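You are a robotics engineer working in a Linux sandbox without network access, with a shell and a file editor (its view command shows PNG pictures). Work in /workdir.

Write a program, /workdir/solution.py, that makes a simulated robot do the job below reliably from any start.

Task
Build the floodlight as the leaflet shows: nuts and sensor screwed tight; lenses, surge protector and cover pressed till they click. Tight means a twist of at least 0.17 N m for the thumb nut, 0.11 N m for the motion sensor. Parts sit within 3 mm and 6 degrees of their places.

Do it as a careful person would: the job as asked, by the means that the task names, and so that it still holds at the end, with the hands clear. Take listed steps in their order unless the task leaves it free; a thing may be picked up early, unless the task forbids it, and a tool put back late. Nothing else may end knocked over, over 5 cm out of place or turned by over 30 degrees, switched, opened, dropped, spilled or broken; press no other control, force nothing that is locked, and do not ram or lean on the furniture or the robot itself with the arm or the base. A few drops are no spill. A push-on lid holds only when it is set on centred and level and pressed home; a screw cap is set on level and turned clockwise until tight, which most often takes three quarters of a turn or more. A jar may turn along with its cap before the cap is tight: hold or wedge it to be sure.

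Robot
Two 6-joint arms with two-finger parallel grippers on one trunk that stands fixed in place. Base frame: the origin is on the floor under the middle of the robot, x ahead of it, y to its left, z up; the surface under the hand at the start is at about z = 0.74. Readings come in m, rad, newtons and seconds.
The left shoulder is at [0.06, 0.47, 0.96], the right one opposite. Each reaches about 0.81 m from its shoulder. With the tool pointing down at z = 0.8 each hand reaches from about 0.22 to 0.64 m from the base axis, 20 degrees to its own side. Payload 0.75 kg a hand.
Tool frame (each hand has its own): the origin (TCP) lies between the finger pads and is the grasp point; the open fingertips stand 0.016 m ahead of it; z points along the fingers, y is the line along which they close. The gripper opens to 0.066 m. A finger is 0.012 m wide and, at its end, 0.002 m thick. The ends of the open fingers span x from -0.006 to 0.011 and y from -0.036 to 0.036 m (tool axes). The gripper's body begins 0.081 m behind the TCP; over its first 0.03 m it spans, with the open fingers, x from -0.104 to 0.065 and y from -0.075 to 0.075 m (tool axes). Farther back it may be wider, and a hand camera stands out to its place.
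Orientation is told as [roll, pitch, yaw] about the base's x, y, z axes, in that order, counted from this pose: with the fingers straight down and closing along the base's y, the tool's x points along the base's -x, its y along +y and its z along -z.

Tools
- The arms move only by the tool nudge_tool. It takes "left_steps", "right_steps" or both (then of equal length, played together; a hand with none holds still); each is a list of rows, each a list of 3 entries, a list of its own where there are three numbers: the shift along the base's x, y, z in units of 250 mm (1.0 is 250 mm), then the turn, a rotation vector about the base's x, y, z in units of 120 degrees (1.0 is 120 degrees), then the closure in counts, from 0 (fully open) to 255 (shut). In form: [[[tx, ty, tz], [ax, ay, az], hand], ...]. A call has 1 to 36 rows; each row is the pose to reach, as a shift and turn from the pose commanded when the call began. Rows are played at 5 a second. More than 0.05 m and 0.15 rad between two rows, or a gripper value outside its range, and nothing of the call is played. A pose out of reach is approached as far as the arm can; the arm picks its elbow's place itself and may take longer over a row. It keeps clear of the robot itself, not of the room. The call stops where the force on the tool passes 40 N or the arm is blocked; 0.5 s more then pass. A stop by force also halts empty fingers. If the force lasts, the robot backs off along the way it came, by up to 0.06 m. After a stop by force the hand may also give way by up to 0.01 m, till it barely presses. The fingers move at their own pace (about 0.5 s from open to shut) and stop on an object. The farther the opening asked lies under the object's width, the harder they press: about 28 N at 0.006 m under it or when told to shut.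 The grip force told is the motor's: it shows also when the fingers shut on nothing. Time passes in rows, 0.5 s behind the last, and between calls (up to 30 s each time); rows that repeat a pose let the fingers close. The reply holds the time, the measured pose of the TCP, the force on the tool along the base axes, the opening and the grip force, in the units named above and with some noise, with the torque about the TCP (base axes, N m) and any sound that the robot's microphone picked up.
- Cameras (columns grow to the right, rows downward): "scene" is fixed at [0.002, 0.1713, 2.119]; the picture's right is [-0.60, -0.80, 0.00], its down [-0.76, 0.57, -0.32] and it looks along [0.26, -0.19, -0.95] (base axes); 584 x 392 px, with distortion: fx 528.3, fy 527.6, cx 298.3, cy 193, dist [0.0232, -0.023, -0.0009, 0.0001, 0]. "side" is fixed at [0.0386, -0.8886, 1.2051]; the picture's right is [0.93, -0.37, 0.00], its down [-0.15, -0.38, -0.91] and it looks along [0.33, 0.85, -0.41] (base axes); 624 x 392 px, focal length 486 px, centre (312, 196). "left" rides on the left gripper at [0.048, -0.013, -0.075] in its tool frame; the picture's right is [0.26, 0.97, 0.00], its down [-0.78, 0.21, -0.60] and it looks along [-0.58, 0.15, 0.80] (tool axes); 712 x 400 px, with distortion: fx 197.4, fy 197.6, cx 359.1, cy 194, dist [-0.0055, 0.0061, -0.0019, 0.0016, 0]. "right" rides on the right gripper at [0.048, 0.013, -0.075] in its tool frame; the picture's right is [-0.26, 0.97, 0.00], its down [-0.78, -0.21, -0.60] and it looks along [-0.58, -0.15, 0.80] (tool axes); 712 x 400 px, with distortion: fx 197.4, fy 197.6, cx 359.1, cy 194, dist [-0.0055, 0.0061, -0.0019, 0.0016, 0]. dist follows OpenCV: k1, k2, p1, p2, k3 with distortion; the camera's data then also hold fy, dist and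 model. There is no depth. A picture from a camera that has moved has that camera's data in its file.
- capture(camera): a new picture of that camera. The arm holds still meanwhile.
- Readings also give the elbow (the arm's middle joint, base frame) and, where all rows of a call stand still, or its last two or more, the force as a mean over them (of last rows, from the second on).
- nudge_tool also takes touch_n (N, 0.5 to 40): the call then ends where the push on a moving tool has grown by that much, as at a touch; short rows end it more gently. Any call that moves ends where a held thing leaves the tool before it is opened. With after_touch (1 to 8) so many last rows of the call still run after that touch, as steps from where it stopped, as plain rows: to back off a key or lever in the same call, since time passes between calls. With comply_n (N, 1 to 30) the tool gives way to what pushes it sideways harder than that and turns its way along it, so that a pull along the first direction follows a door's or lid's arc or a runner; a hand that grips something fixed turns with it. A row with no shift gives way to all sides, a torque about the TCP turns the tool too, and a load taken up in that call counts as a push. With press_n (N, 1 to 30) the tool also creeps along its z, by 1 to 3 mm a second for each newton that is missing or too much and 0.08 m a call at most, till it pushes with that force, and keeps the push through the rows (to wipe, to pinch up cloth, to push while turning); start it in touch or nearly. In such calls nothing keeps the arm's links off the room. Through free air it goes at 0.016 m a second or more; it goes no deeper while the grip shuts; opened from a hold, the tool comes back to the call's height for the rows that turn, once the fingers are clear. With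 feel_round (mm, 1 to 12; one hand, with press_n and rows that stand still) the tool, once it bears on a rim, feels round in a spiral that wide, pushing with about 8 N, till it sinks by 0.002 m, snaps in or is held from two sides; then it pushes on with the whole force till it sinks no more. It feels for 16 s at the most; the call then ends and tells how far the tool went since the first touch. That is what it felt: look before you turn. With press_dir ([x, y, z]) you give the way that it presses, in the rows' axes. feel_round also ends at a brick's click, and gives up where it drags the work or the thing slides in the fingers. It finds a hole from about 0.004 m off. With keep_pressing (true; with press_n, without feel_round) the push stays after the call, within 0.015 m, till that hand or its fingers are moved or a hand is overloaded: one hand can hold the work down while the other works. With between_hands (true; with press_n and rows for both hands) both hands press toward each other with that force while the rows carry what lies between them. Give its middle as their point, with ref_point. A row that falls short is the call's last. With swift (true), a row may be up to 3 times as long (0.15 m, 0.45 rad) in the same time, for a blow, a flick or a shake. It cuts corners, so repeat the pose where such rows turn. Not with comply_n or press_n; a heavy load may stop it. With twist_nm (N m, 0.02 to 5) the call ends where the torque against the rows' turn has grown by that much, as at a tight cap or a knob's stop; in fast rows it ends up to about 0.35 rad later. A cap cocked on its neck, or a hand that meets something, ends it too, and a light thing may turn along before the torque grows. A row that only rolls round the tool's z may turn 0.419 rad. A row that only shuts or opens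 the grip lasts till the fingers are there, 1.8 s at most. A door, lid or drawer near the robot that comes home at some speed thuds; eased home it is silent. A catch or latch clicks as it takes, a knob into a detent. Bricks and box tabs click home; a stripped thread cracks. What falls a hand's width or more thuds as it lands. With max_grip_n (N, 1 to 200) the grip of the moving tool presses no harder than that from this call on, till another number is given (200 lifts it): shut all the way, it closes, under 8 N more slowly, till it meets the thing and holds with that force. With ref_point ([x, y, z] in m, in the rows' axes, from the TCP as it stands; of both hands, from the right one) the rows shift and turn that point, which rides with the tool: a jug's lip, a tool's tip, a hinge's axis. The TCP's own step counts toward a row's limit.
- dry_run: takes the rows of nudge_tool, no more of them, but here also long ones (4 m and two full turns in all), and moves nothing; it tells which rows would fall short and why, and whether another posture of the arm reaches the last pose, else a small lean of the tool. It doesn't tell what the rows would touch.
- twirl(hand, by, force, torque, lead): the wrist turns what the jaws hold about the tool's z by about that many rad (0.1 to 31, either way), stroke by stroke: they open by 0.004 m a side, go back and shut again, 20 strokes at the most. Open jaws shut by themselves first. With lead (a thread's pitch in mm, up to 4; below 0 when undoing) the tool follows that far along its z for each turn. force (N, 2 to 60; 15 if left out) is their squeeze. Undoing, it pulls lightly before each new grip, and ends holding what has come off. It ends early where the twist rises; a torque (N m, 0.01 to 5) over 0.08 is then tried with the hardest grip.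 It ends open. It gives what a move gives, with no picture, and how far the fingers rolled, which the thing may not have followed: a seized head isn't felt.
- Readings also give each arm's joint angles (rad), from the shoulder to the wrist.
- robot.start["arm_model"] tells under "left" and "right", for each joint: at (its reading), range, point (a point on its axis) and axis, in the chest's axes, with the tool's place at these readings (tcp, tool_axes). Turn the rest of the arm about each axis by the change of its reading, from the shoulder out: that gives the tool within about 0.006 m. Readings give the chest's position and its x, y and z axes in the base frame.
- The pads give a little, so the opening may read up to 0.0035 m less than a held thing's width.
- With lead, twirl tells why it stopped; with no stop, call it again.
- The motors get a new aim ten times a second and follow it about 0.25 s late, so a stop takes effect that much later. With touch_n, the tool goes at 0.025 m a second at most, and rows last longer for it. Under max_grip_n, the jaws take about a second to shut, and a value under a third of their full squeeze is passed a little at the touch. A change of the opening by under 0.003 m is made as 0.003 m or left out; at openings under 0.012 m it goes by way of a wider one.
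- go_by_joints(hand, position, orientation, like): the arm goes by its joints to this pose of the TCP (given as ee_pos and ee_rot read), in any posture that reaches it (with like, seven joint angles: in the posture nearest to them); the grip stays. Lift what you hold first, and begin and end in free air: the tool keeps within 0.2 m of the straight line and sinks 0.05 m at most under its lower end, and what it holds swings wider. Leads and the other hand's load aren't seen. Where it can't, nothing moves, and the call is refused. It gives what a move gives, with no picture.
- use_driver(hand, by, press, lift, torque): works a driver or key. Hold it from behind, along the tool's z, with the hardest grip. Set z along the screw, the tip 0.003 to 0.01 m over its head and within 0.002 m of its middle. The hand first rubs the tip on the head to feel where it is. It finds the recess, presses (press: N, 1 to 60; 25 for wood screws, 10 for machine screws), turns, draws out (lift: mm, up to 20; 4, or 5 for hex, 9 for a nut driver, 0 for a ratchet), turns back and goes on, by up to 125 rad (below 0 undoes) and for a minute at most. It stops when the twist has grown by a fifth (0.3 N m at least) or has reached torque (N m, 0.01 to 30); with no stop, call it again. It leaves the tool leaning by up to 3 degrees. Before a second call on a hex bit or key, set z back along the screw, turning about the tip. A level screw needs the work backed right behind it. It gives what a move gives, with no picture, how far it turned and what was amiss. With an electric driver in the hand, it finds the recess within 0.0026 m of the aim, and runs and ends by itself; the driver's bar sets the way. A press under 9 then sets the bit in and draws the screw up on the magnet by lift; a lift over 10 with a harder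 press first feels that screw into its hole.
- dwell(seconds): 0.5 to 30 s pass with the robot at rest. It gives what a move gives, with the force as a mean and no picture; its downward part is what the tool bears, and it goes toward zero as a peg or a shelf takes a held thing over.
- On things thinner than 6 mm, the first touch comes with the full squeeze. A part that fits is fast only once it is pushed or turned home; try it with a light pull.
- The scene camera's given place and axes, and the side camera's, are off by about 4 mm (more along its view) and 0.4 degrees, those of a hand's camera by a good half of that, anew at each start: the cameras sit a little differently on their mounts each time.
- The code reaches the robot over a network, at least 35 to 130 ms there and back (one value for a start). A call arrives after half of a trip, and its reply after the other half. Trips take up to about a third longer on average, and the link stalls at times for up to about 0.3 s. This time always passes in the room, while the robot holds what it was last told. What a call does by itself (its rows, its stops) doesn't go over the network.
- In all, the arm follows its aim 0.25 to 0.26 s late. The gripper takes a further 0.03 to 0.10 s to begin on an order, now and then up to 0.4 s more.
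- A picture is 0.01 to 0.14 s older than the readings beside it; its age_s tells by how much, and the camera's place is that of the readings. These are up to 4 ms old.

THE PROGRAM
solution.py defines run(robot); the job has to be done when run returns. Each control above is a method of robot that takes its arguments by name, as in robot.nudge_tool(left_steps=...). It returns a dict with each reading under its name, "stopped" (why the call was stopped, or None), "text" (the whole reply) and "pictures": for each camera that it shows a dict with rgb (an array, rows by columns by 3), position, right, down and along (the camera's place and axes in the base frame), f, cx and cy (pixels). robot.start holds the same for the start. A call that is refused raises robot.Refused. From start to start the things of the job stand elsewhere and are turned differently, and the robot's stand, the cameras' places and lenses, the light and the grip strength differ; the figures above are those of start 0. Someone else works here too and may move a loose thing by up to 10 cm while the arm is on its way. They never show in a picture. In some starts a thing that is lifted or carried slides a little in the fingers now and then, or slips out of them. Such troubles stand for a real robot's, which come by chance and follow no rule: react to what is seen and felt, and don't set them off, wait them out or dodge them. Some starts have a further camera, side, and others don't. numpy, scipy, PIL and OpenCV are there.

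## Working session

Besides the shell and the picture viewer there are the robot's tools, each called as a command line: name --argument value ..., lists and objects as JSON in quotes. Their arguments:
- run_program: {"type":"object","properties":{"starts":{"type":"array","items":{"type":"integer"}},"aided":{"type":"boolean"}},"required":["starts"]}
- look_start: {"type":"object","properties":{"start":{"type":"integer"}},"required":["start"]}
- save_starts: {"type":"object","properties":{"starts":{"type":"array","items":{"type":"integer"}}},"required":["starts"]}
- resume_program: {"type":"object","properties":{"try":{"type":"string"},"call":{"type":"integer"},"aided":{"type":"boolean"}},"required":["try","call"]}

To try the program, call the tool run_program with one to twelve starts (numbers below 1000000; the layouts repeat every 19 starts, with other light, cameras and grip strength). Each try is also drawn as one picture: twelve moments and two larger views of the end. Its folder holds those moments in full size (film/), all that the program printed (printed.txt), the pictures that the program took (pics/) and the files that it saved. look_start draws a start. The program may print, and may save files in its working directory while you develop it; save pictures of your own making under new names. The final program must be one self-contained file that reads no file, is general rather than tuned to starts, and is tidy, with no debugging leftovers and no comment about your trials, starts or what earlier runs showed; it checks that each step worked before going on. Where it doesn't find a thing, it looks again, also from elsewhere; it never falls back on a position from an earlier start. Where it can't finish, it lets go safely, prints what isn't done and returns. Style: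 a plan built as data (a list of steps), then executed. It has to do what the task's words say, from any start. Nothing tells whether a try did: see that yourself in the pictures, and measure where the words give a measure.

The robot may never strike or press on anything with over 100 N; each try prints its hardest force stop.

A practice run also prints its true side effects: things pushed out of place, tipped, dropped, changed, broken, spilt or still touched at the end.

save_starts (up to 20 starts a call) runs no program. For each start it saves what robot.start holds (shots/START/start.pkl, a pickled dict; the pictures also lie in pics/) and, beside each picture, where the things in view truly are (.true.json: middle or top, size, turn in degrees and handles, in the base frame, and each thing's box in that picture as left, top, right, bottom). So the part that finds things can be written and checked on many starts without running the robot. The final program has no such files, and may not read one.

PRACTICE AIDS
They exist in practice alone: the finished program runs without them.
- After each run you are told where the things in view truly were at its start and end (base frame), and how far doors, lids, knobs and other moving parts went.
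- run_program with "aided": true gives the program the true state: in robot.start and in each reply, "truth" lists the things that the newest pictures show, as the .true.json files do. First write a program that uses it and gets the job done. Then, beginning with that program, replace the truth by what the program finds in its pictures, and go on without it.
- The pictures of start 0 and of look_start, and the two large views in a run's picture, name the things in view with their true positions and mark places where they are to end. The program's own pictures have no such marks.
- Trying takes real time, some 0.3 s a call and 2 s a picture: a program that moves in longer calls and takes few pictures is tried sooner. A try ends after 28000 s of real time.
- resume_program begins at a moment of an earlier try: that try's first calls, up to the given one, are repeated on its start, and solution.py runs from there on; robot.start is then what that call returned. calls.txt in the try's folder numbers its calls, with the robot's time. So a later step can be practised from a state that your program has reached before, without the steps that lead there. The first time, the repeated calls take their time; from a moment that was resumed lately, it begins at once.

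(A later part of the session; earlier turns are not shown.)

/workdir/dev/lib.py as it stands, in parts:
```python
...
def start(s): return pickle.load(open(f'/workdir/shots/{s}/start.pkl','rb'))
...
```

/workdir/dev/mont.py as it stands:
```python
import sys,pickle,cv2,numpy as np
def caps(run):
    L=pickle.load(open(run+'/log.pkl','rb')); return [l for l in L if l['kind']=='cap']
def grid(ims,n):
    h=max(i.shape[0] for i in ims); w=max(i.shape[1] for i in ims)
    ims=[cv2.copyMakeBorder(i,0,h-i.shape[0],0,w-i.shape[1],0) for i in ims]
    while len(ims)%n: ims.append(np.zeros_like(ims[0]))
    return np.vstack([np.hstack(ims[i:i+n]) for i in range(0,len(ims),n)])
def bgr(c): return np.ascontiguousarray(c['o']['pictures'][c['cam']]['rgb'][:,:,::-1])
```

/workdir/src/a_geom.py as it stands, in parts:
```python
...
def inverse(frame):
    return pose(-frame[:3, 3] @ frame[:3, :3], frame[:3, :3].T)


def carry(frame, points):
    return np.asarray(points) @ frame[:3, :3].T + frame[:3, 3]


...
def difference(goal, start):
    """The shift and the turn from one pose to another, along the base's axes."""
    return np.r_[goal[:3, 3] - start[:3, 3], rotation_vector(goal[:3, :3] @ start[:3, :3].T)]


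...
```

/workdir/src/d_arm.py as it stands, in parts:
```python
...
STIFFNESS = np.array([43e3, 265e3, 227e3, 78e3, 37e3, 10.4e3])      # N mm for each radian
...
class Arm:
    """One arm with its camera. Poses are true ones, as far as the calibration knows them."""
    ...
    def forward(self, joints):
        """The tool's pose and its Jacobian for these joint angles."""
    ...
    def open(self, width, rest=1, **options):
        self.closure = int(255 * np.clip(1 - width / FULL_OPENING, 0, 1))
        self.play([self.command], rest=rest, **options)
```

```bash
cd /workdir; cat dev/hooks.py dev/lib.py; ls runs dev
```

```text
# ---- DEV HOOKS
import pickle, traceback, time as _time
np.set_printoptions(suppress=True, linewidth=200, precision=2)
LOG=[]; TXT=[]; CUR={'calls':0,'truth':[],'clock':0}
def say(*a): TXT.append('%4d %6.1f '%(CUR['calls'],CUR['clock'])+' '.join(('%.2f'%x if isinstance(x,float) else str(x)) for x in a))
SIX=np.array([1,1,1,57.3,57.3,57.3])
class Spy:
    def __init__(s,robot): s.r=robot; s.start=robot.start; s.Refused=robot.Refused
    def __getattr__(s,name):
        def call(**kw):
            o=getattr(s.r,name)(**kw); CUR['calls']+=1; CUR['clock']=o.get('clock',CUR['clock']); CUR['truth']=o.get('truth',CUR['truth'])
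            LOG.append(dict(kind='call',name=name,kw=kw,n=CUR['calls'],o=dict(o,pictures={k:dict(v) for k,v in o['pictures'].items()})))
            extra=[l for l in o['text'].split('\n') if not l.startswith(('clock','left_','right_','chest','left joints','right joints'))]
            if name!='capture':
                n=kw.get('hand') or ('left' if 'left_steps' in kw else 'right'); CUR['F']=np.array(o.get(n+'_mean force',o[n+'_contact_force'])); CUR['T']=o[n+'_torque']; CUR['grip']=o[n+'_grip_force']
                if extra or o['stopped']: say('  TEXT',name,o['stopped'],extra)
            return o
        return call
def true_pose(t): return level(t['centre'][0]*1000,t['centre'][1]*1000,t['foot_top_z'][0]*1000,(t['yaw']+90)*DEG)
def true_of(kind,near):
    c=[t for t in CUR['truth'] if t['name'].endswith(kind.name)]
    if not c: return None
    t=min(c,key=lambda t:apart(true_pose(t),near)); return np.r_[true_pose(t)[:3,3]-near[:3,3],t['tilt'],t['yaw']].round(1)
def wrap(cls,name,after=None,before=None):
    if not hasattr(cls,name): return
    f=getattr(cls,name)
    def g(self,*a,**k):
        if before: before(self,*a,**k)
        r=f(self,*a,**k)
        if after: after(self,r,*a,**k)
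        return r
    setattr(cls,name,g)
def _name(shape): return next((k for k,v in globals().items() if v is shape and k.endswith('_SHAPE')),'body')
def _fit(v,r,shape,frame,cov,scene=(),**k):
    j=CUR['job']
    say('  fit',_name(shape),float(r.score),twist(inverse(frame)@r.pose)*SIX)
    LOG.append(dict(kind='fit',n=CUR['calls'],shape=_name(shape),frame=frame,cov=cov,pose=r.pose,score=r.score,cam=v.pose,done=[PLAN.index(s) for s in j.done],scene=[(_name(s),p) for s,p in scene],tool=j.arm and j.arm.tool,opening=j.arm and j.arm.opening,body=j.body and j.body.pose))
wrap(View,'fit',_fit)
def _play(a,r,commands,*x,**k): LOG.append(dict(kind='play',n=CUR['calls'],arm=a.name,cmd=commands,q=a.joints.copy(),tool=a.tool))
wrap(Arm,'play',_play)
def _mj(a,r,*g,**k): say('    mv',a.name[0],a.tool[:3,3].round(),'miss',(difference(a.tool,g[-1])*SIX).round(1),'F',CUR['F'].round().astype(int))
wrap(Arm,'move',_mj)
def _steer(a,r,goal,point,*x,**k):
    j=CUR['job']; say('    st',k.get('force',''),(-r*[1,1,1,57]).round(1),'e',((a.joints-a.command)*1000).round().astype(int),'F',CUR['F'].round().astype(int),*(['z %.1f'%(j.part()[2,3]-TABLE),'true',true_of(j.held.kind,j.part())] if j.held else []))
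wrap(Arm,'steer',_steer)
wrap(Arm,'open',lambda a,r,*x,**k: say('    open',x,a.opening,CUR['grip']))
wrap(Job,'calibrate',lambda j,r,a: say('CAL',a.name,a.errors[:6]/DEG,a.errors[6:9],a.mount[:3,:3]@a.errors[9:12],np.sqrt(np.diag(a.covariance))[6:12]))
wrap(Job,'find',lambda j,r,kind,*a,**k: say('  found',r[:3,3],'true',true_of(kind,r)))
wrap(Job,'sight_part',lambda j,r,v,*a: say('  held',j.held.pose[:3,3],'part',twist(inverse(j.body.pose)@j.part())*SIX,'true',true_of(j.held.kind,j.part())))
wrap(Job,'pick',None,lambda j,t,a: say(' PICK',t.kind.name,t.pose[:3,3].round(),a.arm.name,'lean',a.lean/DEG,'yaw',heading(a.frame)/DEG+90,'cost',a.cost))
wrap(Job,'put_down',None,lambda j,f,*a: say(' PUT',f[:3,3]))
def _state(j): return dict(body=j.body.pose,leaflet=j.leaflet.pose,loose=[(t.kind.name,t.pose) for t in j.loose],done=[PLAN.index(s) for s in j.done],arm=j.arm and j.arms.index(j.arm),arms=[{k:(v.copy() if hasattr(v,'copy') else v) for k,v in vars(a).items() if k not in('robot','sounds')} for a in j.arms])
def _step0(j,s): say('STEP',PLAN.index(s),s.kind.name); LOG.append(dict(kind='state',n=CUR['calls'],step=PLAN.index(s),state=_state(j)))
wrap(Job,'carry_out',lambda j,r,s: say('DONE',s.kind.name,'true',true_of(s.kind,j.body.pose@level(*s.seat))),_step0)
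wrap(Job,'__init__',None,lambda j,r: CUR.update(job=j))
wrap(Trouble,'__init__',None,lambda t,*a: say('TROUBLE',*a))
KINDS_=[BOARD,PLATE,NUT,LENS,SURGE,DRIVER,COVER,SENSOR]
def true_survey(j):
    T={}
    for t in j.robot.start['truth']+j.robot.capture(camera='scene')['truth']: T[t['name'],tuple(np.round(t['centre'],2))]=t
    j.loose=[]; j.leaflet=Thing(LEAFLET,level(2000,0,0))
    for t in T.values():
        if t['name']=='floodlight body': j.body=Thing(BODY,true_pose(t)@level(0,-9,-3))
        if t['name']=='leaflet': j.leaflet=Thing(LEAFLET,true_pose(t)@level(-97,0,0)@pose(turn=(0,-63.2*DEG,0))@level(0,0,-120))
        j.loose+=[Thing(k,true_pose(t)) for k in KINDS_ if t['name'].endswith(k.name)]
if not hasattr(Job,'survey'): Job.survey=true_survey
_run=run
def _resume(robot):
    S=pickle.loads(RESUME); j=Job.__new__(Job); CUR['job']=j; j.robot=robot; j.arms=[]
    for d in S['arms']:
        a=Arm.__new__(Arm); vars(a).update(d); a.robot=robot; a.sounds=''; j.arms.append(a)
    j.arm=None if S['arm'] is None else j.arms[S['arm']]; j.body=Thing(BODY,S['body']); j.leaflet=Thing(LEAFLET,S['leaflet']); j.held=None
    j.loose=[Thing(next(k for k in KINDS_ if k.name==n),p) for n,p in S['loose']]; j.done=[PLAN[i] for i in S['done']]
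    for s in PLAN[len(j.done):]: j.carry_out(s)
    j.use(None)
def run(robot):
    LOG.clear(); TXT.clear(); CUR.update(calls=0,truth=[],clock=0); del PLAN[UNTIL:]
    LOG.append(dict(kind='start',o=dict(robot.start,pictures={k:dict(v) for k,v in robot.start['pictures'].items()})))
    try: (_resume if RESUME else _run)(Spy(robot))
    except Exception: say(traceback.format_exc()); print(traceback.format_exc()[-600:])
    finally:
        pickle.dump(LOG,open('log.pkl','wb')); open('log.txt','w').write('\n'.join(TXT)+'\n'); print('calls',CUR['calls'],'clock',CUR['clock'])
import glob,sys,pickle,json,os
sys.path.insert(0,'/workdir/dev')
for _f in sorted(glob.glob('/workdir/src/*.py')): exec(compile(open(_f).read(),_f,'exec'),globals())
from mont import grid,caps
np.set_printoptions(suppress=True,linewidth=200,precision=2)
def draw(view,items,scene=(),sc=2,crop=None,gamma=.8):
    im=cv2.resize((255*(view.rgb/255)**gamma).astype(np.uint8)[:,:,::-1],None,fx=sc,fy=sc,interpolation=cv2.INTER_CUBIC)
    for i,(sh,fr) in enumerate(items):
        e=view.edges(sh,fr,[x for j,x in enumerate(items) if j!=i]+list(scene))
        if not len(e.points): continue
        off,st=view.measure(e,2)
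        for (x,y),r,s in zip(e.pixels,off,st): cv2.circle(im,(int((x+.5)*sc),int((y+.5)*sc)),1,(0,255,0) if abs(r)<.8 and s>4 else (0,0,255),-1)
    if crop is not None:
        x,y,w,h=crop; x=int(np.clip(x-w/2,0,view.rgb.shape[1]-w)); y=int(np.clip(y-h/2,0,view.rgb.shape[0]-h)); im=im[int(y*sc):int((y+h)*sc),int(x*sc):int((x+w)*sc)]
    return np.ascontiguousarray(im[::-1,::-1])
def start(s): return pickle.load(open(f'/workdir/shots/{s}/start.pkl','rb'))
def truth(s):
    seen={}
    for f in glob.glob(f'/workdir/shots/{s}/pics/*.true.json'):
        for t in json.load(open(f))['things']: seen[t['name'],tuple(t['centre'])]=t
    return list(seen.values())
def nominal_mount(n):
    s=1 if n=='left' else -1
    return pose((47.7,-12.6*s,-75.15),rotation_vector(np.array([[.2562*s,.9666,0],[-.7755,.2056*s,-.5969],[-.577,.1529*s,.8023]]).T))
dev:
an3.py
ba1.py
ba2.py
base0.py
e1.py
e2.py
e3.py
e4.py
edge.py
err1.py
err2.py
fing.py
geo.py
hooks.py
lib.py
mont.py
plot.py
t1.py
t2.py
t3.py
t4.py
t5.py
t6.py
t7.py
t8.py
t9.py
x1.py
x2.py
x3.py
x4.py
x5.py

runs:
002_start0
003_start0
004_start0
005_start0
008_start0
009_start0
010_start0
011_start0
012_start0
013_start0
014_start0
```

```bash
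cd /workdir; ./lg 014 0 99 zzzz | head -150
```

```text
 26 51.6 STEP 0 diode board
 26 51.6 PICK diode board [392. 252. 756.] left lean 0.00 yaw -0.00 cost 0.51
 27 54.6 mv l [368. 252. 869.] miss [0.6 0.1 0.8 0.1 0.1 0.4] F [9 -6 -2]
 28 54.6 fit BOARD_SHAPE 0.99 [0.63 -0.55 0.69 -0.05 0.01 0.03]
 28 54.6 found [391.45 251.37 756.69] true [0.6 0.6 -0.7 0. 0. ]
 29 56.7 mv l [390. 251. 784.] miss [-1.2 -0.2 -0.3 -0.1 -0.1 -0.2] F [-8 4 3]
 30 56.7 fit BOARD_SHAPE 0.98 [-0.34 0.18 -0.04 0.11 -0.03 0.02]
 30 56.7 found [391.62 251.72 755.96] true [0.4 0.3 0. 0. 0. ]
 31 58.2 mv l [391. 253. 771.] miss [-0.8 1. -1.1 0. 0.2 -0.2] F [-3 1 3]
 32 59.1 st [-1.4 1.1 -0.7 -0.1] e [-1 4 12 0 3 -6] F [-6 3 4]
 33 60.3 st [0.4 -0.8 -0.2 -0. ] e [-1 26 9 3 3 -8] F [4 -2 -4]
 34 61.1 st [1.6 -0.5 0.1 0.5] e [0 19 7 -3 1 7] F [-3 2 -2]
 35 62.0 st [1.6 -0.6 0.1 0.1] e [0 12 7 -5 -4 8] F [2 -2 0]
 36 62.8 st [0.6 0.5 -0. -0.1] e [-2 12 7 -6 -2 4] F [-6 3 0]
 37 64.4 open (0,) 43.10 28.10
 38 68.3 mv l [385. -10. 820.] miss [-0.1 0.5 -4.2 0.3 0.2 0.1] F [-12 18 1]
 39 68.3 fit body 0.80 [-0.01 0.24 0.14 -0.03 0.06 -0.07]
 39 68.3 fit BOARD_SHAPE 0.99 [-0.19 -0.01 0.08 0.1 -0.06 0.04]
 39 68.3 held [0.5 0.19 11.92] part [-37.42 0.09 67.66 -0.33 0.41 -179.93] true [0.4 -0.1 -0.7 1. -90. ]
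 40 70.1 mv l [384. -9. 805.] miss [-0.5 1.9 -5. 0.2 0.2 0. ] F [3 -2 3]
 41 70.1 fit body 0.82 [0.05 -0.29 0.19 -0.02 0.16 -0.09]
 41 70.1 fit BOARD_SHAPE 0.99 [0. -0.25 0.09 0.04 0.03 -0. ]
 41 70.1 held [0.75 0.19 11.83] part [-37.97 2.4 52.94 -0.06 0.58 -179.99] true [-0. -0.4 -0.9 1. -90. ]
 42 72.0 st [-0.2 1. 0.8 0. ] e [-1 22 11 1 5 -1] F [-7 10 0] z 53.8 true [0.2 -1. -0.8 0. -90. ]
 43 73.2 st [1.1 -0.8 -1.4 -0. ] e [-1 3 15 -1 -6 -1] F [2 -3 4] z 51.6 true [-0.1 -0.2 -0.6 0. -90. ]
 44 74.7 st [-0.4 -0.1 0.6 0. ] e [-1 30 13 1 -1 -1] F [-4 5 -5] z 53.6 true [0.4 0.1 -0.6 0. -90. ]
 45 76.3 st [-0.4 0.8 13.5 0. ] e [-1 10 10 0 2 0] F [-5 9 2] z 46.5 true [0.4 -0.8 -1.5 0. -90. ]
 46 77.3 st [-0.4 1. 5.6 0.1] e [0 9 12 -3 4 2] F [-7 10 3] z 38.6 true [-0.6 -0. -1.6 1. -90. ]
 47 78.4 st [-0. 0.1 0.9 -0. ] e [0 5 11 -3 7 2] F [-7 9 5] z 33.9 true [0. -0.1 -0.9 0. -90. ]
 48 79.2 st [0.5 -0.3 0. 0.1] e [0 4 8 -5 9 4] F [-8 11 7] z 33.0 true [-0.5 -0.7 -0. 0. -90. ]
 49 80.5 open (51,) 51.00 0.10
 50 81.7 mv l [384. -10. 794.] miss [-1.1 0.8 -6.1 0.4 0.3 0.1] F [1 -2 -8]
 51 81.7 DONE diode board true [0. -1. 0. 0. -90.]
 51 81.7 STEP 1 lens plate
 51 81.7 PICK lens plate [392. 328. 756.] left lean 0.00 yaw -0.00 cost 0.26
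 52 85.5 mv l [367. 329. 871.] miss [0.1 0.6 0.8 -0.1 -0.1 -0.1] F [11 -4 -2]
 53 85.5 fit PLATE_SHAPE 0.76 [0.52 -0.68 -0.49 -0.06 -0.02 0.05]
 53 85.5 found [391.32 327.48 755.51] true [0.7 0.5 0.5 0. 0. ]
 54 87.8 mv l [391. 328. 786.] miss [-0.7 0.3 -0.8 -0.1 0. -0.2] F [-6 2 4]
 55 87.8 fit PLATE_SHAPE 0.80 [0.08 0. -0.39 -0.16 0. 0.01]
 55 87.8 found [391.32 327.41 755.61] true [0.7 0.6 0.4 0. 0. ]
 56 89.4 mv l [391. 328. 774.] miss [-0.2 0.3 0.4 -0. 0. -0. ] F [1 -1 5]
 57 90.2 st [-1.9 0.5 -0.7 -0. ] e [0 5 8 1 7 -2] F [-6 2 4]
 58 91.3 st [0.8 -0.9 -0.3 -0.1] e [-1 24 8 6 2 -8] F [5 -3 -6]
 59 92.1 st [1.1 -0.8 0.1 0.4] e [0 21 8 5 -2 0] F [6 -2 -5]
 60 93.2 st [0.9 0.5 0.2 -0. ] e [0 9 8 -2 -3 4] F [-5 2 1]
 61 94.0 st [0.7 0.5 0.4 0. ] e [1 8 7 -7 -2 9] F [-8 4 2]
 62 94.8 st [0.5 -0. 0.4 -0.1] e [2 2 7 -10 -3 11] F [0 1 4]
 63 96.2 open (0,) 38.90 27.90
 64 100.1 mv l [383. -11. 821.] miss [-2. -0.9 -5.2 0.2 0.3 -0.2] F [-13 18 -1]
 65 100.1 fit body 0.81 [-0.38 -0.03 -0.06 0.03 0.06 0.01]
 65 100.1 fit PLATE_SHAPE 0.91 [-0.19 -0.04 0.33 -0.24 0.11 -0.04]
 65 100.1 held [0.3 0.19 14.24] part [-39.29 -0.96 67.14 0.14 -1.05 179.76] true [0.3 -0. -1.1 1. -90. ]
 66 102.3 mv l [383. -8. 806.] miss [-1.4 2. -6. 0.5 0.1 -0.4] F [3 -4 4]
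 67 102.3 fit body 0.81 [0.26 0.04 -0.02 0.02 0.16 -0.01]
 67 102.3 fit PLATE_SHAPE 0.89 [0.04 0.01 0.02 0.04 -0.14 0.02]
 67 102.3 held [0.29 0.15 14.22] part [-39.17 2.04 51.84 0.3 -0.89 179.69] true [0.2 -0. -1.8 1. -90. ]
 68 104.6 st [-0.6 -0.1 0.9 0.4] e [1 33 15 2 0 2] F [4 -5 -4] z 53.9 true [-0.4 0.1 -0.9 0. -90. ]
 69 106.0 st [0.3 -0.7 -0.2 0.3] e [1 2 17 2 -4 6] F [-2 3 3] z 52.8 true [-0.3 -0.3 -0.8 0. -90. ]
 70 107.2 st [0.4 -0.5 -0.5 -0.3] e [1 26 10 1 -1 0] F [10 -15 -2] z 52.5 true [-0.4 -0.5 -0.5 0. -90. ]
 71 108.1 st [0.4 -0.4 -0.1 -0.3] e [1 28 10 1 0 -3] F [-4 7 -4] z 52.9 true [-0.4 -0.6 -0.9 0. -90. ]
 72 109.1 st [0.5 -0.3 0. 0.1] e [1 18 10 0 -2 -1] F [5 -6 0] z 53.0 true [-0.5 0.3 -1. 0. -90. ]
 73 110.0 st [-0.2 0.9 -3.5 0. ] e [1 17 21 -2 -12 1] F [1 -3 0] z 49.5 true [0.2 0.1 -0.5 0. -90. ]
 74 111.3 st [-0.2 0.1 1.2 -0.1] e [1 36 6 -1 4 -1] F [13 -17 -4] z 54.2 true [0.2 -0.1 -1.2 0. -90. ]
 75 112.9 st [0.2 -0.3 12.7 -0.1] e [1 2 14 -1 -3 -2] F [-2 3 3] z 48.7 true [-0.2 0.3 -0.7 0. -90. ]
 76 113.7 st [0.5 -0.3 10.3 -0.1] e [1 0 14 -1 -4 -3] F [0 0 3] z 46.3 true [-0.5 0.3 -0.3 0. -90. ]
 77 114.5 st [-0.7 0.5 6.5 0.1] e [1 0 19 0 -6 -1] F [-1 2 4] z 42.5 true [-0.3 -0.5 -0.5 1. -90. ]
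 78 115.4 st [-0.9 0.8 3.6 -0.1] e [0 2 18 2 -2 -4] F [-8 12 3] z 39.6 true [-0.1 0.2 -1.6 1. -90. ]
 79 116.2 st [-0.5 0.8 1.9 0.2] e [0 1 16 3 5 -2] F [-12 17 6] z 37.9 true [-0.5 -0.8 -0.9 1. -90. ]
 80 117.1 st [0.1 -0.2 2. 0.2] e [2 0 15 -2 3 4] F [3 -3 8] z 38.0 true [-0.1 0.2 -1. 0. -90. ]
 81 118.6 open (47,) 46.80 0.10
 82 120.0 mv l [385. -10. 807.] miss [-0.9 1.2 -5.4 0.4 0.4 0.1] F [2 -1 -7]
 83 120.0 DONE lens plate true [0. 0. 0. 0. -90.]
 83 120.0 STEP 2 thumb nut
 83 120.0 PICK thumb nut [241. 1. 740.] left lean 5.00 yaw -36.00 cost 2.17
 84 123.5 mv l [237. 2. 815.] miss [-2.1 0.2 -1.5 0.1 0.2 -0.3] F [0 -2 4]
 85 123.5 fit NUT_SHAPE 0.93 [0.02 0.29 -0.2 -0. -0. -0. ]
 85 123.5 found [241.22 0.82 739.8 ] true [-0.2 0.2 0.2 0. -111. ]
 86 125.1 mv l [241. 1. 775.] miss [-0.9 1.2 -3.3 0.5 0.3 0. ] F [-6 12 4]
 87 125.1 fit NUT_SHAPE 0.81 [-0.01 -0.29 -0.27 0.01 -0.01 -0. ]
 87 125.1 found [240.99 0.99 739.73] true [0. 0. 0.3 0. -111. ]
 88 126.5 mv l [242. 1. 762.] miss [-0.1 0.3 -1.5 -0.1 0.1 -0. ] F [1 -2 4]
 89 127.3 st [-0.6 1. -0.9 -0. ] e [0 6 9 2 1 -2] F [-2 7 4]
 90 128.6 st [-0.4 0.4 -0.6 -0. ] e [0 29 10 2 3 -2] F [0 -2 -4]
 91 130.0 open (0,) 23.80 28.10
 92 132.1 mv l [388. 80. 830.] miss [2.7 2.3 -2. 0. -0. 0.3] F [-9 11 1]
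 93 132.1 fit body 0.84 [0.19 -0.03 -0.2 0.06 0.14 0.08]
 93 132.1 fit NUT_SHAPE 0.77 [-0.12 0.75 0.62 2.86 -0.02 0. ]
 93 132.1 held [-1.53 0.12 19.14] part [-34.12 89.6 70.75 1.47 -3.28 -134.64] true [0.1 0.4 0.2 0. -120. ]
 94 133.8 mv l [387. 79. 816.] miss [1.8 1.6 -1.7 0.1 -0.1 0.2] F [-10 11 1]
 95 133.8 fit body 0.84 [-0.1 -0.13 0.02 0.05 0.06 0.04]
 95 133.8 fit NUT_SHAPE 0.74 [-0.03 -0.02 0.27 0.44 -0. 0. ]
 95 133.8 held [-1.47 0.15 18.88] part [-35.54 89.46 56.3 0.22 -0.32 -134.8 ] true [0.5 -0.5 -1.3 3. -120. ]
 96 135.4 st [0.2 0.9 -2.1 0. ] e [-3 8 5 -1 4 0] F [-4 5 3] z 50.9 true [-0.2 0.1 -0.9 3. -120. ]
 97 136.6 st [-0.8 -0.3 -2.5 0.1] e [0 33 5 -4 4 5] F [8 -10 -3] z 50.5 true [0.8 -0.7 -1.5 3. -120. ]
 98 137.5 st [-0.8 -0.3 -2.3 0. ] e [0 33 5 -1 5 4] F [9 -9 -5] z 50.7 true [-0.2 -0.7 -1.7 3. -120. ]
 99 138.3 st [-0.9 -0.4 -2.1 0. ] e [0 33 5 2 7 3] F [2 -2 -4] z 50.9 true [0.9 -0.6 -0.9 3. -120. ]
 100 139.1 st [-0.6 -0.3 -2. 0. ] e [-1 32 7 4 6 2] F [2 -1 -4] z 51.0 true [0.6 -0.7 -1. 3. -120. ]
 101 139.9 st [0.7 0.4 -1.5 0.1] e [0 32 6 -1 6 5] F [6 -7 -3] z 51.5 true [0.3 -0.4 -1.5 3. -120. ]
 102 140.9 st [0.7 0.3 -1.3 0.1] e [0 32 5 -3 6 7] F [4 -4 -3] z 51.7 true [0.3 -0.3 -1.7 3. -120. ]
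 103 141.7 st [0.3 -0.9 -1.4 -0.3] e [2 31 6 -6 2 5] F [8 -8 -3] z 51.6 true [-0.3 -0.1 -1.6 3. -120. ]
 104 143.1 st [0.1 -2.2 8.2 -0.4] e [2 -3 7 1 0 -3] F [-3 4 8] z 50.2 true [-0.1 0.2 -1.2 3. -121. ]
 105 144.0 st [0.1 -2.2 8.1 -0.2] e [2 -5 7 4 -4 -5] F [-6 7 9] z 50.1 true [-0.1 -0.8 -1.1 3. -120. ]
 106 144.8 st [0.1 -2.1 8.2 0.1] e [4 -5 6 3 -9 -1] F [-5 4 7] z 50.2 true [-0.1 -0.9 -1.2 3. -120. ]
 107 145.7 st [-0. -1. 6.2 0. ] e [4 0 6 4 -12 -1] F [-5 4 5] z 48.2 true [-1. 0. -0.2 0. -123. ]
 108 146.5 st [-0. -1.1 6.2 0. ] e [4 -4 5 7 -11 -2] F [3 -3 8] z 48.2 true [-1. 0.1 -0.2 0. -123. ]
 109 147.3 st [0. -1. 6.2 -0. ] e [5 -5 5 7 -13 -2] F [-6 6 6] z 48.2 true [-1. -0. -0.2 0. -123. ]
 110 148.2 st [-0.1 -1. 6.1 0. ] e [5 -3 3 10 -13 -3] F [4 -6 8] z 48.1 true [-0.9 0. -0.1 0. -123. ]
 111 149.1 st [-0.1 -1. 6.1 -0.2] e [7 -1 -3 7 -8 -4] F [-1 2 7] z 48.1 true [-0.9 -0. -0.1 0. -123. ]
 112 149.9 st [0.1 -0.9 6.1 -0.3] e [7 -7 1 9 -12 -8] F [10 -14 10] z 48.1 true [-1.1 -0.1 -0.1 0. -123. ]
 113 150.8 st [-0. -0.9 6.2 -0.3] e [8 -5 1 6 -16 -9] F [-4 2 6] z 48.2 true [-1. -0.1 -0.2 0. -123. ]
 114 151.6 st [-0.1 -0.8 6.1 0.1] e [9 -4 0 6 -16 -5] F [-4 1 6] z 48.1 true [-0.9 -0.2 -0.1 0. -123. ]
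 115 152.4 st [-0.1 -0.8 6.1 0.1] e [9 -5 0 8 -18 -4] F [-1 -1 6] z 48.1 true [-0.9 -0.2 -0.1 0. -123. ]
 116 153.5 open (0,) 24.10 12.00
 117 155.1 turn 1.50 12 13.70 lag [-9.8 0.79 1.07 -3.17 14.63 -8.24] [0.16, -0.09, -0.03] [1.34 -1.81 4.6 ] [-1. -1. 6. 0. 151.]
 118 156.8 turn 1.23 12 12.80 lag [-10.85 -1.77 1.83 -2.9 14.08 -10.82] [0.0, 0.04, 0.05] [0.95 -3.76 3.78] [-1. 0. 5. 0. 78.]
 119 157.8 open (32.5,) 32.50 0.80
 121 162.7 open (0,) 23.80 9.60
 122 164.3 turn 1.50 12 10.10 lag [-14.38 -10.11 -1.74 -5.05 -20.17 -9.08] [-0.15, -0.14, 0.1] [0.34 -11.39 -0.3 ] [-5. 5. 6. 0. 111.]
 123 166.7 turn 1.50 12 10.60 lag [-4.79 -9.74 -6.62 -0.02 -14.7 -11.64] [0.23, -0.31, 0.07] [-3.32 -11.3 -1.53] [-4. 5. 5. 0. 27.]
 124 168.7 TEXT nudge_tool stopped in row 5 (left hand): the held thing left the tool; the commanded pose is now the measured one ['stopped in row 5 (left hand): the held thing left the tool; the commanded pose is now the measured one']
 124 168.7 TROUBLE the left arm has stopped: stopped in row 5 (left hand): the held thing left the tool; the commanded pose is now the measured one
 124 168.7 Traceback (most recent call last):
 File "solution.py", line 1033, in run
 try: (_resume if RESUME else _run)(Spy(robot))
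 ~~~~~~~~~~~~~~~~~~~~~~~~~~~~~^^^^^^^^^^^^
 File "solution.py", line 951, in run
 job.carry_out(step)
 ~~~~~~~~~~~~~^^^^^^
 File "solution.py", line 983, in g
 r=f(self,*a,**k)
 File "solution.py", line 932, in carry_out
 getattr(self, step.fastening)(step, seat)
 ~~~~~~~~~~~~~~~~~~~~~~~~~~~~~^^^^^^^^^^^^
 File "solution.py", line 916, in screw
 arm.play([arm.command + change], turn=0.4, rest=1)
 ~~~~~~~~^^^^^^^^^^^^^^^^^^^^^^^^^^^^^^^^^^^^^^^^^^
 File "solution.py", line 983, in g
 r=f(self,*a,**k)
 File "solution.py", line 573, in play
 raise Trouble(f"the {self.name} arm has stopped: {reply['stopped'] or 'out of reach'}")
<run_path>.Trouble: the left arm has stopped: stopped in row 5 (left hand): the held thing left the tool; the commanded pose is now the measured one
```

View /workdir/start0/pics/000_side.png

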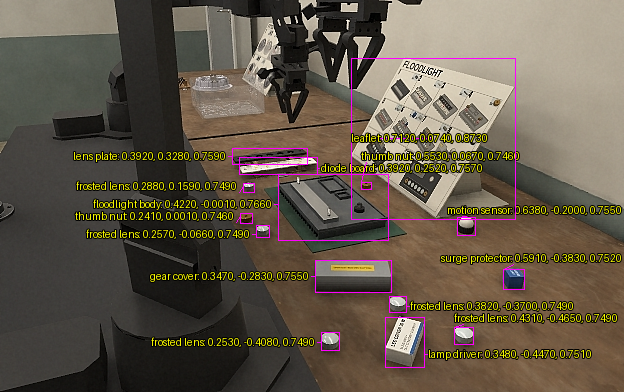

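```bash
cd /workdir; cat layouts.txt | head -80; ls runs/014_start0; cat runs/014_start0/printed.txt | tail -30
```

```text
START 0 ['scene', 'right', 'left', 'side'] [0.3498, 0.039, 0.9569] [0.3386, -0.2445, 1.0761] [-0.0, 0.0, 0.9599] [('scene', (392, 584, 3), 528.3), ('right', (400, 712, 3), 197.4), ('left', (400, 712, 3), 197.4), ('side', (392, 624, 3), 486.4)]
    diode board [0.392, 0.252, 0.757] [0.2, 0.044, 0.003] 0.0 0 siscrile
    floodlight body [0.422, -0.001, 0.766] [0.268, 0.15, 0.047] -90.0 0 siscrile
    frosted lens [0.253, -0.408, 0.749] [0.024, 0.024, 0.018] 67.0 0 siscrile
    frosted lens [0.257, -0.066, 0.749] [0.024, 0.024, 0.018] 4.0 0 siscrile
    frosted lens [0.288, 0.159, 0.749] [0.024, 0.024, 0.018] 27.0 0 siscrile
    frosted lens [0.382, -0.37, 0.749] [0.024, 0.024, 0.018] 159.0 0 siscrile
    frosted lens [0.431, -0.465, 0.749] [0.024, 0.024, 0.018] -112.0 0 siscrile
    gear cover [0.347, -0.283, 0.755] [0.121, 0.048, 0.03] 158.0 0 siscrile
    lamp driver [0.348, -0.447, 0.751] [0.07, 0.036, 0.022] 45.0 0 siscrile
    leaflet [0.712, 0.074, 0.873] [0.42, 0.193, 0.265] -91.0 0 siscrile
    lens plate [0.392, 0.328, 0.759] [0.2, 0.04, 0.006] 0.0 0 siscrile
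    motion sensor [0.638, -0.2, 0.755] [0.032, 0.032, 0.029] 79.0 0 siscrile
    surge protector [0.591, -0.383, 0.752] [0.024, 0.024, 0.024] -111.0 0 siscrile
    thumb nut [0.241, 0.001, 0.746] [0.025, 0.025, 0.013] -111.0 0 siscrile
    thumb nut [0.553, 0.067, 0.746] [0.025, 0.025, 0.013] -136.0 0 siscrile
START 1 ['scene', 'right', 'left', 'side'] [0.3647, 0.2024, 1.0343] [0.3253, -0.1348, 1.0069] [0.0, 0.0001, 0.96] [('scene', (392, 584, 3), 528.3), ('right', (400, 712, 3), 197.4), ('left', (400, 712, 3), 197.4), ('side', (392, 624, 3), 538.5)]
    diode board [0.392, 0.352, 0.757] [0.2, 0.044, 0.003] 0.0 0 siscrile
    floodlight body [0.422, 0.099, 0.766] [0.268, 0.15, 0.047] -90.0 0 siscrile
    frosted lens [0.263, 0.047, 0.749] [0.024, 0.024, 0.018] -90.0 0 siscrile
    frosted lens [0.292, -0.111, 0.749] [0.024, 0.024, 0.018] 100.0 0 siscrile
    frosted lens [0.343, -0.116, 0.749] [0.024, 0.024, 0.018] -175.0 0 siscrile
    frosted lens [0.383, -0.274, 0.749] [0.024, 0.024, 0.018] -174.0 0 siscrile
    frosted lens [0.614, -0.136, 0.749] [0.024, 0.024, 0.018] 103.0 0 siscrile
    gear cover [0.476, -0.184, 0.755] [0.121, 0.048, 0.03] -113.0 0 siscrile
    lamp driver [0.456, -0.37, 0.751] [0.07, 0.036, 0.022] 161.0 0 siscrile
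    lens plate [0.392, 0.428, 0.759] [0.2, 0.04, 0.006] 0.0 0 siscrile
    motion sensor [0.234, -0.08, 0.755] [0.032, 0.032, 0.029] 114.0 0 siscrile
    surge protector [0.383, -0.381, 0.752] [0.024, 0.024, 0.024] -43.0 0 siscrile
    thumb nut [0.26, 0.1, 0.746] [0.025, 0.025, 0.013] 97.0 0 siscrile
    thumb nut [0.571, 0.079, 0.746] [0.025, 0.025, 0.013] -22.0 0 siscrile
START 2 ['scene', 'right', 'left', 'side'] [0.3615, 0.2095, 1.0238] [0.3351, -0.1095, 1.0179] [0.0001, 0.0, 0.9599] [('scene', (392, 584, 3), 422.9), ('right', (400, 712, 3), 197.4), ('left', (400, 712, 3), 197.4), ('side', (392, 624, 3), 538.5)]
    diode board [0.395, 0.357, 0.757] [0.2, 0.044, 0.003] 0.0 0 siscrile
    floodlight body [0.422, 0.099, 0.766] [0.268, 0.15, 0.047] -90.0 0 siscrile
    frosted lens [0.239, 0.133, 0.749] [0.024, 0.024, 0.018] -146.0 0 siscrile
    frosted lens [0.266, 0.074, 0.749] [0.024, 0.024, 0.018] -7.0 0 siscrile
    frosted lens [0.274, -0.153, 0.749] [0.024, 0.024, 0.018] -96.0 0 siscrile
    frosted lens [0.407, -0.189, 0.749] [0.024, 0.024, 0.018] -26.0 0 siscrile
    frosted lens [0.524, -0.135, 0.749] [0.024, 0.024, 0.018] 159.0 0 siscrile
    gear cover [0.608, -0.235, 0.755] [0.121, 0.048, 0.03] -95.0 0 siscrile
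    lamp driver [0.435, -0.123, 0.751] [0.07, 0.036, 0.022] -19.0 0 siscrile
    leaflet [0.703, 0.143, 0.873] [0.42, 0.193, 0.265] -95.0 0 siscrile
    lens plate [0.392, 0.428, 0.759] [0.2, 0.04, 0.006] 0.0 0 siscrile
    motion sensor [0.35, -0.174, 0.755] [0.032, 0.032, 0.029] -38.0 0 siscrile
    surge protector [0.383, -0.298, 0.752] [0.024, 0.024, 0.024] 173.0 0 siscrile
    thumb nut [0.225, -0.084, 0.746] [0.025, 0.025, 0.013] -168.0 0 siscrile
    thumb nut [0.274, -0.043, 0.746] [0.025, 0.025, 0.013] -2.0 0 siscrile
START 3 ['scene', 'right', 'left', 'side'] [0.2777, 0.0794, 1.0792] [0.3675, -0.1974, 1.0399] [-0.0, -0.0001, 0.9602] [('scene', (392, 584, 3), 528.3), ('right', (400, 712, 3), 197.4), ('left', (400, 712, 3), 197.4), ('side', (392, 624, 3), 538.5)]
    diode board [0.392, 0.252, 0.757] [0.2, 0.044, 0.003] 0.0 0 siscrile
    floodlight body [0.422, -0.001, 0.766] [0.268, 0.15, 0.047] -90.0 0 siscrile
    frosted lens [0.244, -0.069, 0.749] [0.024, 0.024, 0.018] -103.0 0 siscrile
    frosted lens [0.29, 0.024, 0.749] [0.024, 0.024, 0.018] -33.0 0 siscrile
    frosted lens [0.303, -0.239, 0.749] [0.024, 0.024, 0.018] 100.0 0 siscrile
    frosted lens [0.309, 0.085, 0.749] [0.024, 0.024, 0.018] 141.0 0 siscrile
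    frosted lens [0.313, -0.427, 0.749] [0.024, 0.024, 0.018] -40.0 0 siscrile
    gear cover [0.602, -0.333, 0.755] [0.121, 0.048, 0.03] 70.0 0 siscrile
    lamp driver [0.423, -0.269, 0.751] [0.07, 0.036, 0.022] -42.0 0 siscrile
    lens plate [0.392, 0.328, 0.759] [0.2, 0.04, 0.006] 0.0 0 siscrile
    motion sensor [0.619, -0.183, 0.755] [0.032, 0.032, 0.029] 61.0 0 siscrile
    surge protector [0.298, -0.366, 0.752] [0.024, 0.024, 0.024] 135.0 0 siscrile
    thumb nut [0.237, 0.004, 0.746] [0.025, 0.025, 0.013] 136.0 0 siscrile
    thumb nut [0.254, 0.113, 0.746] [0.025, 0.025, 0.013] -46.0 0 siscrile
START 4 ['scene', 'right', 'left', 'side'] [0.3727, 0.2804, 1.016] [0.3482, -0.0545, 1.0216] [-0.0, -0.0001, 0.96] [('scene', (392, 584, 3), 398.9), ('right', (400, 712, 3), 197.4), ('left', (400, 712, 3), 197.4), ('side', (392, 624, 3), 523.8)]
    diode board [0.392, 0.352, 0.757] [0.2, 0.044, 0.003] 0.0 0 siscrile
    floodlight body [0.422, 0.099, 0.766] [0.268, 0.15, 0.047] -90.0 0 siscrile
    frosted lens [0.226, 0.111, 0.749] [0.024, 0.024, 0.018] -19.0 0 siscrile
    frosted lens [0.272, -0.375, 0.749] [0.024, 0.024, 0.018] 100.0 0 siscrile
    frosted lens [0.277, 0.104, 0.749] [0.024, 0.024, 0.018] 61.0 0 siscrile
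    frosted lens [0.285, -0.033, 0.749] [0.024, 0.024, 0.018] 59.0 0 siscrile
    frosted lens [0.565, 0.114, 0.749] [0.024, 0.024, 0.018] 130.0 0 siscrile
    gear cover [0.43, -0.177, 0.755] [0.121, 0.048, 0.03] -87.0 0 siscrile
    lamp driver [0.34, -0.334, 0.751] [0.07, 0.036, 0.022] 167.0 0 siscrile
    leaflet [0.735, 0.144, 0.873] [0.42, 0.193, 0.265] -87.0 0 siscrile
    lens plate [0.389, 0.415, 0.759] [0.2, 0.04, 0.006] 0.0 0 siscrile
    motion sensor [0.414, -0.323, 0.755] [0.032, 0.032, 0.029] -106.0 0 siscrile
    surge protector [0.228, -0.029, 0.752] [0.024, 0.024, 0.024] -15.0 0 siscrile
    thumb nut [0.268, 0.205, 0.746] [0.025, 0.025, 0.013] -18.0 0 siscrile
    thumb nut [0.463, 0.297, 0.746] [0.025, 0.025, 0.013] 33.0 0 siscrile
START 5 ['scene', 'right', 'left', 'side'] [0.3321, 0.1188, 1.0349] [0.3118, -0.1655, 1.0636] [0.0, 0.0, 0.9601] [('scene', (392, 584, 3), 528.3), ('right', (400, 712, 3), 197.4), ('left', (400, 712, 3), 197.4), ('side', (392, 624, 3), 538.5)]
    diode board [0.392, 0.302, 0.757] [0.2, 0.044, 0.003] 0.0 0 siscrile
calls.txt
film
film.png
log.pkl
log.txt
pics
printed.txt
solution.py
932, in carry_out
    getattr(self, step.fastening)(step, seat)
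    ~~~~~~~~~~~~~~~~~~~~~~~~~~~~~^^^^^^^^^^^^
  File "solution.py", line 916, in screw
    arm.play([arm.command + change], turn=0.4, rest=1)
    ~~~~~~~~^^^^^^^^^^^^^^^^^^^^^^^^^^^^^^^^^^^^^^^^^^
  File "solution.py", line 983, in g
    r=f(self,*a,**k)
  File "solution.py", line 573, in play
    raise Trouble(f"the {self.name} arm has stopped: {reply['stopped'] or 'out of reach'}")
<run_path>.Trouble: the left arm has stopped: stopped in row 5 (left hand): the held thing left the tool; the commanded pose is now the measured one

calls 124 clock 168.7
```

```bash
cd /workdir; cat > dev/t10.py <<'E'
from lib import *
L=pickle.load(open(glob.glob(f'/workdir/runs/{sys.argv[1]}*')[0]+'/log.pkl','rb'))
class R: start=L[0]['o']
A={n:Arm(R,n) for n in('left','right')}
calls={l['n']:l for l in L if l['kind']=='call'}
E=[];T=[]
for l in L:
    if l['kind']!='play': continue
    a=A[l['arm']]; o=calls[l['n']]['o']; n=l['arm']
    F=np.array(o.get(n+'_mean force',o[n+'_contact_force'])); M=np.array(o[n+'_torque'])*1000
    J=a.forward(l['q'])[1]; tau=J.T@np.r_[F,M]
    e=(l['q']-l['cmd'][-1])*1000
    E.append(e);T.append(tau/STIFFNESS*1000)
    if 26<l['n']<84: print(l['n'],e.round().astype(int),(tau/STIFFNESS*1000).round().astype(int),(difference(a.forward(l['q'])[0],a.forward(l['cmd'][-1])[0])*[1,1,1,1e3,1e3,1e3]).round(1))
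E=np.array(E);T=np.array(T)
for j in range(6): print(j,np.corrcoef(E[:,j],T[:,j])[0,1],np.polyfit(E[:,j],T[:,j],1),E[:,j].std(),T[:,j].std())
print(calls[33]['o']['text'])
E
cd dev; python3 t10.py 014
```

```text
27 [ 1 25 -4 -2 10  9] [ -1   0 -15   2 -52   4] [-2.3  1.5 -8.7 18.4 25.6  6.5]
29 [ 3  0 20  1 -4 -1] [ 5  2 14 -1 56 -3] [-7.2  2.9 -4.4  8.6 14.1 -3.7]
31 [ 0  5  5  2  1 -6] [ 7 -2  3  1 20 -3] [-2.6  1.4 -2.7  4.3  9.1 -4. ]
32 [-1  4 12  0  3 -6] [ 6  1 11 -1 45 -8] [-5.2  3.8 -4.1  9.8 16.2 -5. ]
33 [-1 26  9  3  3 -8] [ -1   5  -2  -2 -13  -8] [ -7.7   4.8 -12.3  18.1  32.9  -4.7]
34 [ 0 19  7 -3  1  7] [-2  5  8  1 13  8] [-5.3  4.  -8.9 15.7 21.6  5.1]
35 [ 0 12  7 -5 -4  8] [  5  -1  -4   0 -11  -7] [-3.3  3.  -6.1 11.1 11.   4. ]
36 [-2 12  7 -6 -2  4] [ 8  4 11  0 25  0] [-3.2  3.7 -6.1 11.9 11.9  1.3]
37 [-1 12  7 -6 -2  4] [-3  1  3 -2  8 -8] [-3.3  3.5 -6.1 11.9 11.9  1.3]
38 [-2 12 11  1 -2  3] [ -9   8  22  -4 106   4] [ -1.5   3.8 -10.1  16.9  12.8   5.3]
40 [-3  5 15  2 -7 -2] [-13  -8  -7   0 -11   4] [-0.9  3.3 -7.4  9.3  8.6  1.4]
42 [-1 22 11  1  5 -1] [ 7  9 16 -1 71 -1] [ -3.5   6.  -16.   30.3  21.9   0.3]
43 [-1  3 15 -1 -6 -1] [ 2 -9 -7  0 -8  1] [-1.1  3.2 -6.3 10.4  6.2  0.5]
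44 [-1 30 13  1 -1 -1] [ 1 14 13 -3 26 -4] [ -4.    6.4 -21.6  34.3  24.8   0.3]
45 [-1 10 10  0  2  0] [-11   2  10  -1  54   0] [-2.1  4.  -8.8 17.8 12.3  1. ]
46 [ 0  9 12 -3  4  2] [ 7  2 12  1 75  1] [-2.5  4.9 -8.6 21.5 11.9  1.8]
47 [ 0  5 11 -3  7  2] [16 -2  9  3 69  0] [-2.4  4.7 -6.1 20.3 11.1  0.8]
48 [ 0  4  8 -5  9  4] [ 8 -4 10  1 87  4] [-2.   4.4 -5.  20.2  8.8  2.5]
49 [-1  9 10 -2  3  2] [-1 -1  9 -3 64 -4] [-2.   4.5 -8.  19.3 10.7  2.4]
50 [ 2 42 11  1 -2  0] [ -3  14   6  -2 -20   3] [ -6.3   6.6 -28.   41.8  30.5  -2. ]
52 [-1 19  4  1  1 -8] [ -8   0 -15  -2 -52  -5] [-2.8  1.5 -7.3  8.8 21.7 -6.2]
54 [ 1  3 18  1 -2 -3] [ 8  1 11  3 45 11] [-7.3  2.3 -4.7  6.2 17.5 -2.6]
56 [-1  1  3  1  3 -3] [ 5 -6 -4  0  5 -7] [-1.9  1.1 -1.1  2.2  7.1 -1.2]
57 [ 0  5  8  1  7 -2] [ 7 -1 10 -1 42 -6] [-5.7  2.1 -3.5  6.9 19.5 -1.4]
58 [-1 24  8  6  2 -8] [  7   6  -5   0 -22  -8] [ -7.8   2.6 -10.3   9.3  32.4  -3.2]
59 [ 0 21  8  5 -2  0] [ -8   3  -7   1 -30   8] [-6.6  1.9 -9.   6.9 25.9  4.4]
60 [ 0  9  8 -2 -3  4] [ 1  1  7  1 18  3] [-4.1  1.8 -4.7  6.1 12.2  2.4]
61 [ 1  8  7 -7 -2  9] [-1  1 13 -2 37 -7] [-3.5  2.1 -4.1  8.9 10.5  2.5]
62 [  2   2   7 -10  -3  11] [-4 -4 -2 -3  6 -9] [-2.4  1.6 -2.   7.8  3.4  1.6]
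63 [ 2  3  6 -8 -2 12] [ 1 -4  2 -2 17 -6] [-2.6  1.4 -2.3  7.3  5.4  3.5]
64 [ 2 14 10  1 -3  1] [  8  12  24  -2 111   1] [ -3.1   2.5 -11.1  17.   12.9  -0.3]
66 [ 2  6 16 -5 -6 -3] [  2 -10 -10   0 -19  -1] [-2.6  2.9 -8.4 15.4  5.  -6.1]
68 [ 1 33 15  2  0  2] [ -5   7  -1   0 -27   0] [ -5.3   6.3 -23.3  37.5  28.7   1.8]
69 [ 1  2 17  2 -4  6] [-3 -3  2 -2 28 -2] [-2.8  2.7 -6.3 10.8 10.3  6.1]
70 [ 1 26 10  1 -1  0] [ -1  -4 -17   2 -89   4] [ -4.    4.5 -17.9  27.7  20.4  -0.6]
71 [ 1 28 10  1  0 -3] [-1 11 13  0 35  1] [ -4.3   5.1 -19.4  30.9  22.4  -3.9]
72 [ 1 18 10  0 -2 -1] [ -8  -5  -9   0 -39   0] [ -3.2   3.9 -13.8  21.8  15.6  -1.1]
73 [  1  17  21  -2 -12   1] [ 12  -1  -3   3 -18   1] [ -3.4   4.5 -16.1  22.7  13.   -0. ]
74 [ 1 36  6 -1  4 -1] [ -10   -2  -19   -1 -107   -2] [ -4.6   5.7 -22.7  37.9  25.7  -2.5]
75 [ 1  2 14 -1 -3 -2] [ 2 -4  1  2 23  1] [-2.2  2.5 -5.  10.8  6.1 -2.9]
76 [ 1  0 14 -1 -4 -3] [-3 -6 -3  1  9  1] [-1.8  2.4 -4.1  8.9  4.6 -3.9]
77 [ 1  0 19  0 -6 -1] [-1 -6 -1 -2 18 -6] [-2.6  3.  -5.6 10.7  6.9 -2.1]
78 [ 0  2 18  2 -2 -4] [-1  4 16 -3 87 -8] [-3.3  3.6 -6.3 13.3 11.9 -3.7]
79 [ 0  1 16  3  5 -2] [  4  -1  17  -1 112   0] [-3.5  4.1 -5.1 15.4 14.8 -0.9]
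80 [ 2  0 15 -2  3  4] [ -8 -19 -14   0 -11  -4] [-3.3  3.7 -4.5 16.5  9.3  1.2]
81 [ 0  2 14 -1 -1  2] [ 2 -9 -4 -1  9  0] [-2.2  3.4 -5.6 13.5  7.8  1.3]
82 [ 0 40 14  2 -1  0] [-19  13   5  -4 -21   0] [ -5.2   7.  -27.3  41.8  31.4   0.8]
0 0.6644441265204936 [1.36 0.22] 4.6154561463600965 9.474677737208925
1 0.6531701687007667 [ 0.4 -5.7] 12.46383066036093 7.721306985150192
2 0.539567615102357 [ 1.02 -6.96] 6.0336182635072655 11.385754233608221
3 0.5670467407173024 [0.43 0.39] 3.83805306222517 2.9254016157282132
4 0.05788286878930778 [ 0.38 17.65] 7.025145984561246 46.34314244369886
5 0.3695551180873316 [ 0.34 -0.66] 5.150289639681055 4.76357630739595
clock: 60.3
left_ee_pos: [0.3918, 0.2518, 0.7693]
left_ee_rot: [-0.046, 0.01, 0.138]
left_contact_force: [3.6, -2.0, -4.5]
left_torque: [0.21, 0.26, -0.1]
left_gripper_width: 0.0571
left_grip_force: 0.1
left_joint angles: [0.56, 0.499, 0.0, 1.927, 0.066, 0.696, 0.648]
left_elbow: [0.2259, 0.366, 1.195]
right_ee_pos: [0.2967, -0.6041, 1.0122]
right_ee_rot: [-0.005, -0.06, -0.413]
right_contact_force: [-1.6, 1.0, 0.0]
right_torque: [-0.01, -0.16, 0.01]
right_gripper_width: 0.0661
right_grip_force: 0.0
right_joint angles: [-0.517, -0.311, 0.0, 2.058, 0.002, 1.337, -0.105]
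right_elbow: [0.0289, -0.453, 1.264]
left joints allow a turn about the tool's z of: [3.665, -2.269]
chest position: [-0.0, 0.0, 0.9599]
chest axes: [[1.0, 0.0, 0.0], [0.0, 1.0, 0.0], [0.0, 0.0, 1.0]]
```

```bash
cd /workdir/dev; cat > t11.py <<'E'
from lib import *
L=pickle.load(open(glob.glob(f'/workdir/runs/014*')[0]+'/log.pkl','rb'))
class R: start=L[0]['o']
a=Arm(R,'left')
print(carry(inverse(a.zero_tool),a.pivots[5]), a.zero_tool[:3,:3].T@a.axes[5], R.start['arm_model']['left']['range'])
calls={l['n']:l for l in L if l['kind']=='call'}
for n in (116,118,123):
    for t in calls[n]['o']['truth']:
        if t['name'] in('thumb nut','floodlight body'): print(n,t)
print(calls[118]['o'].keys())
E
python3 t11.py
```

```text
[  0.02   0.07 -95.01] [-0.  0. -1.] [[-3.05433, 3.05433], [-1.81514, 1.22173], [0.0, 0.0], [0.03491, 3.10669], [-3.05433, 3.05433], [-1.8326, 2.19911], [-3.05433, 3.05433]]
116 {'name': 'thumb nut', 'centre': [0.384, 0.077, 0.794], 'size': [0.025, 0.025, 0.013], 'yaw': -123.0, 'tilt': 0, 'foot_top_z': [0.788, 0.801]}
116 {'name': 'thumb nut', 'centre': [0.553, 0.067, 0.746], 'size': [0.025, 0.025, 0.013], 'yaw': -136.0, 'tilt': 0, 'foot_top_z': [0.74, 0.753]}
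116 {'name': 'floodlight body', 'centre': [0.422, -0.002, 0.766], 'size': [0.268, 0.15, 0.047], 'yaw': -90.0, 'tilt': 0, 'foot_top_z': [0.743, 0.79]}
118 {'name': 'thumb nut', 'centre': [0.384, 0.078, 0.794], 'size': [0.025, 0.025, 0.013], 'yaw': 78.0, 'tilt': 0, 'foot_top_z': [0.787, 0.8]}
118 {'name': 'thumb nut', 'centre': [0.553, 0.067, 0.746], 'size': [0.025, 0.025, 0.013], 'yaw': -136.0, 'tilt': 0, 'foot_top_z': [0.74, 0.753]}
118 {'name': 'floodlight body', 'centre': [0.421, -0.001, 0.766], 'size': [0.268, 0.15, 0.047], 'yaw': -90.0, 'tilt': 0, 'foot_top_z': [0.743, 0.79]}
123 {'name': 'thumb nut', 'centre': [0.381, 0.083, 0.794], 'size': [0.025, 0.025, 0.013], 'yaw': 27.0, 'tilt': 0, 'foot_top_z': [0.787, 0.8]}
123 {'name': 'thumb nut', 'centre': [0.553, 0.067, 0.746], 'size': [0.025, 0.025, 0.013], 'yaw': -136.0, 'tilt': 0, 'foot_top_z': [0.74, 0.753]}
123 {'name': 'floodlight body', 'centre': [0.418, 0.005, 0.766], 'size': [0.268, 0.15, 0.047], 'yaw': -89.0, 'tilt': 0, 'foot_top_z': [0.743, 0.79]}
dict_keys(['stopped', 'text', 'clock', 'left_ee_pos', 'left_ee_rot', 'left_contact_force', 'left_torque', 'left_gripper_width', 'left_grip_force', 'left_joint angles', 'left_elbow', 'right_ee_pos', 'right_ee_rot', 'right_contact_force', 'right_torque', 'right_gripper_width', 'right_grip_force', 'right_joint angles', 'right_elbow', "left joints allow a turn about the tool's z of", 'chest position', 'chest axes', 'truth', 'pictures'])
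```

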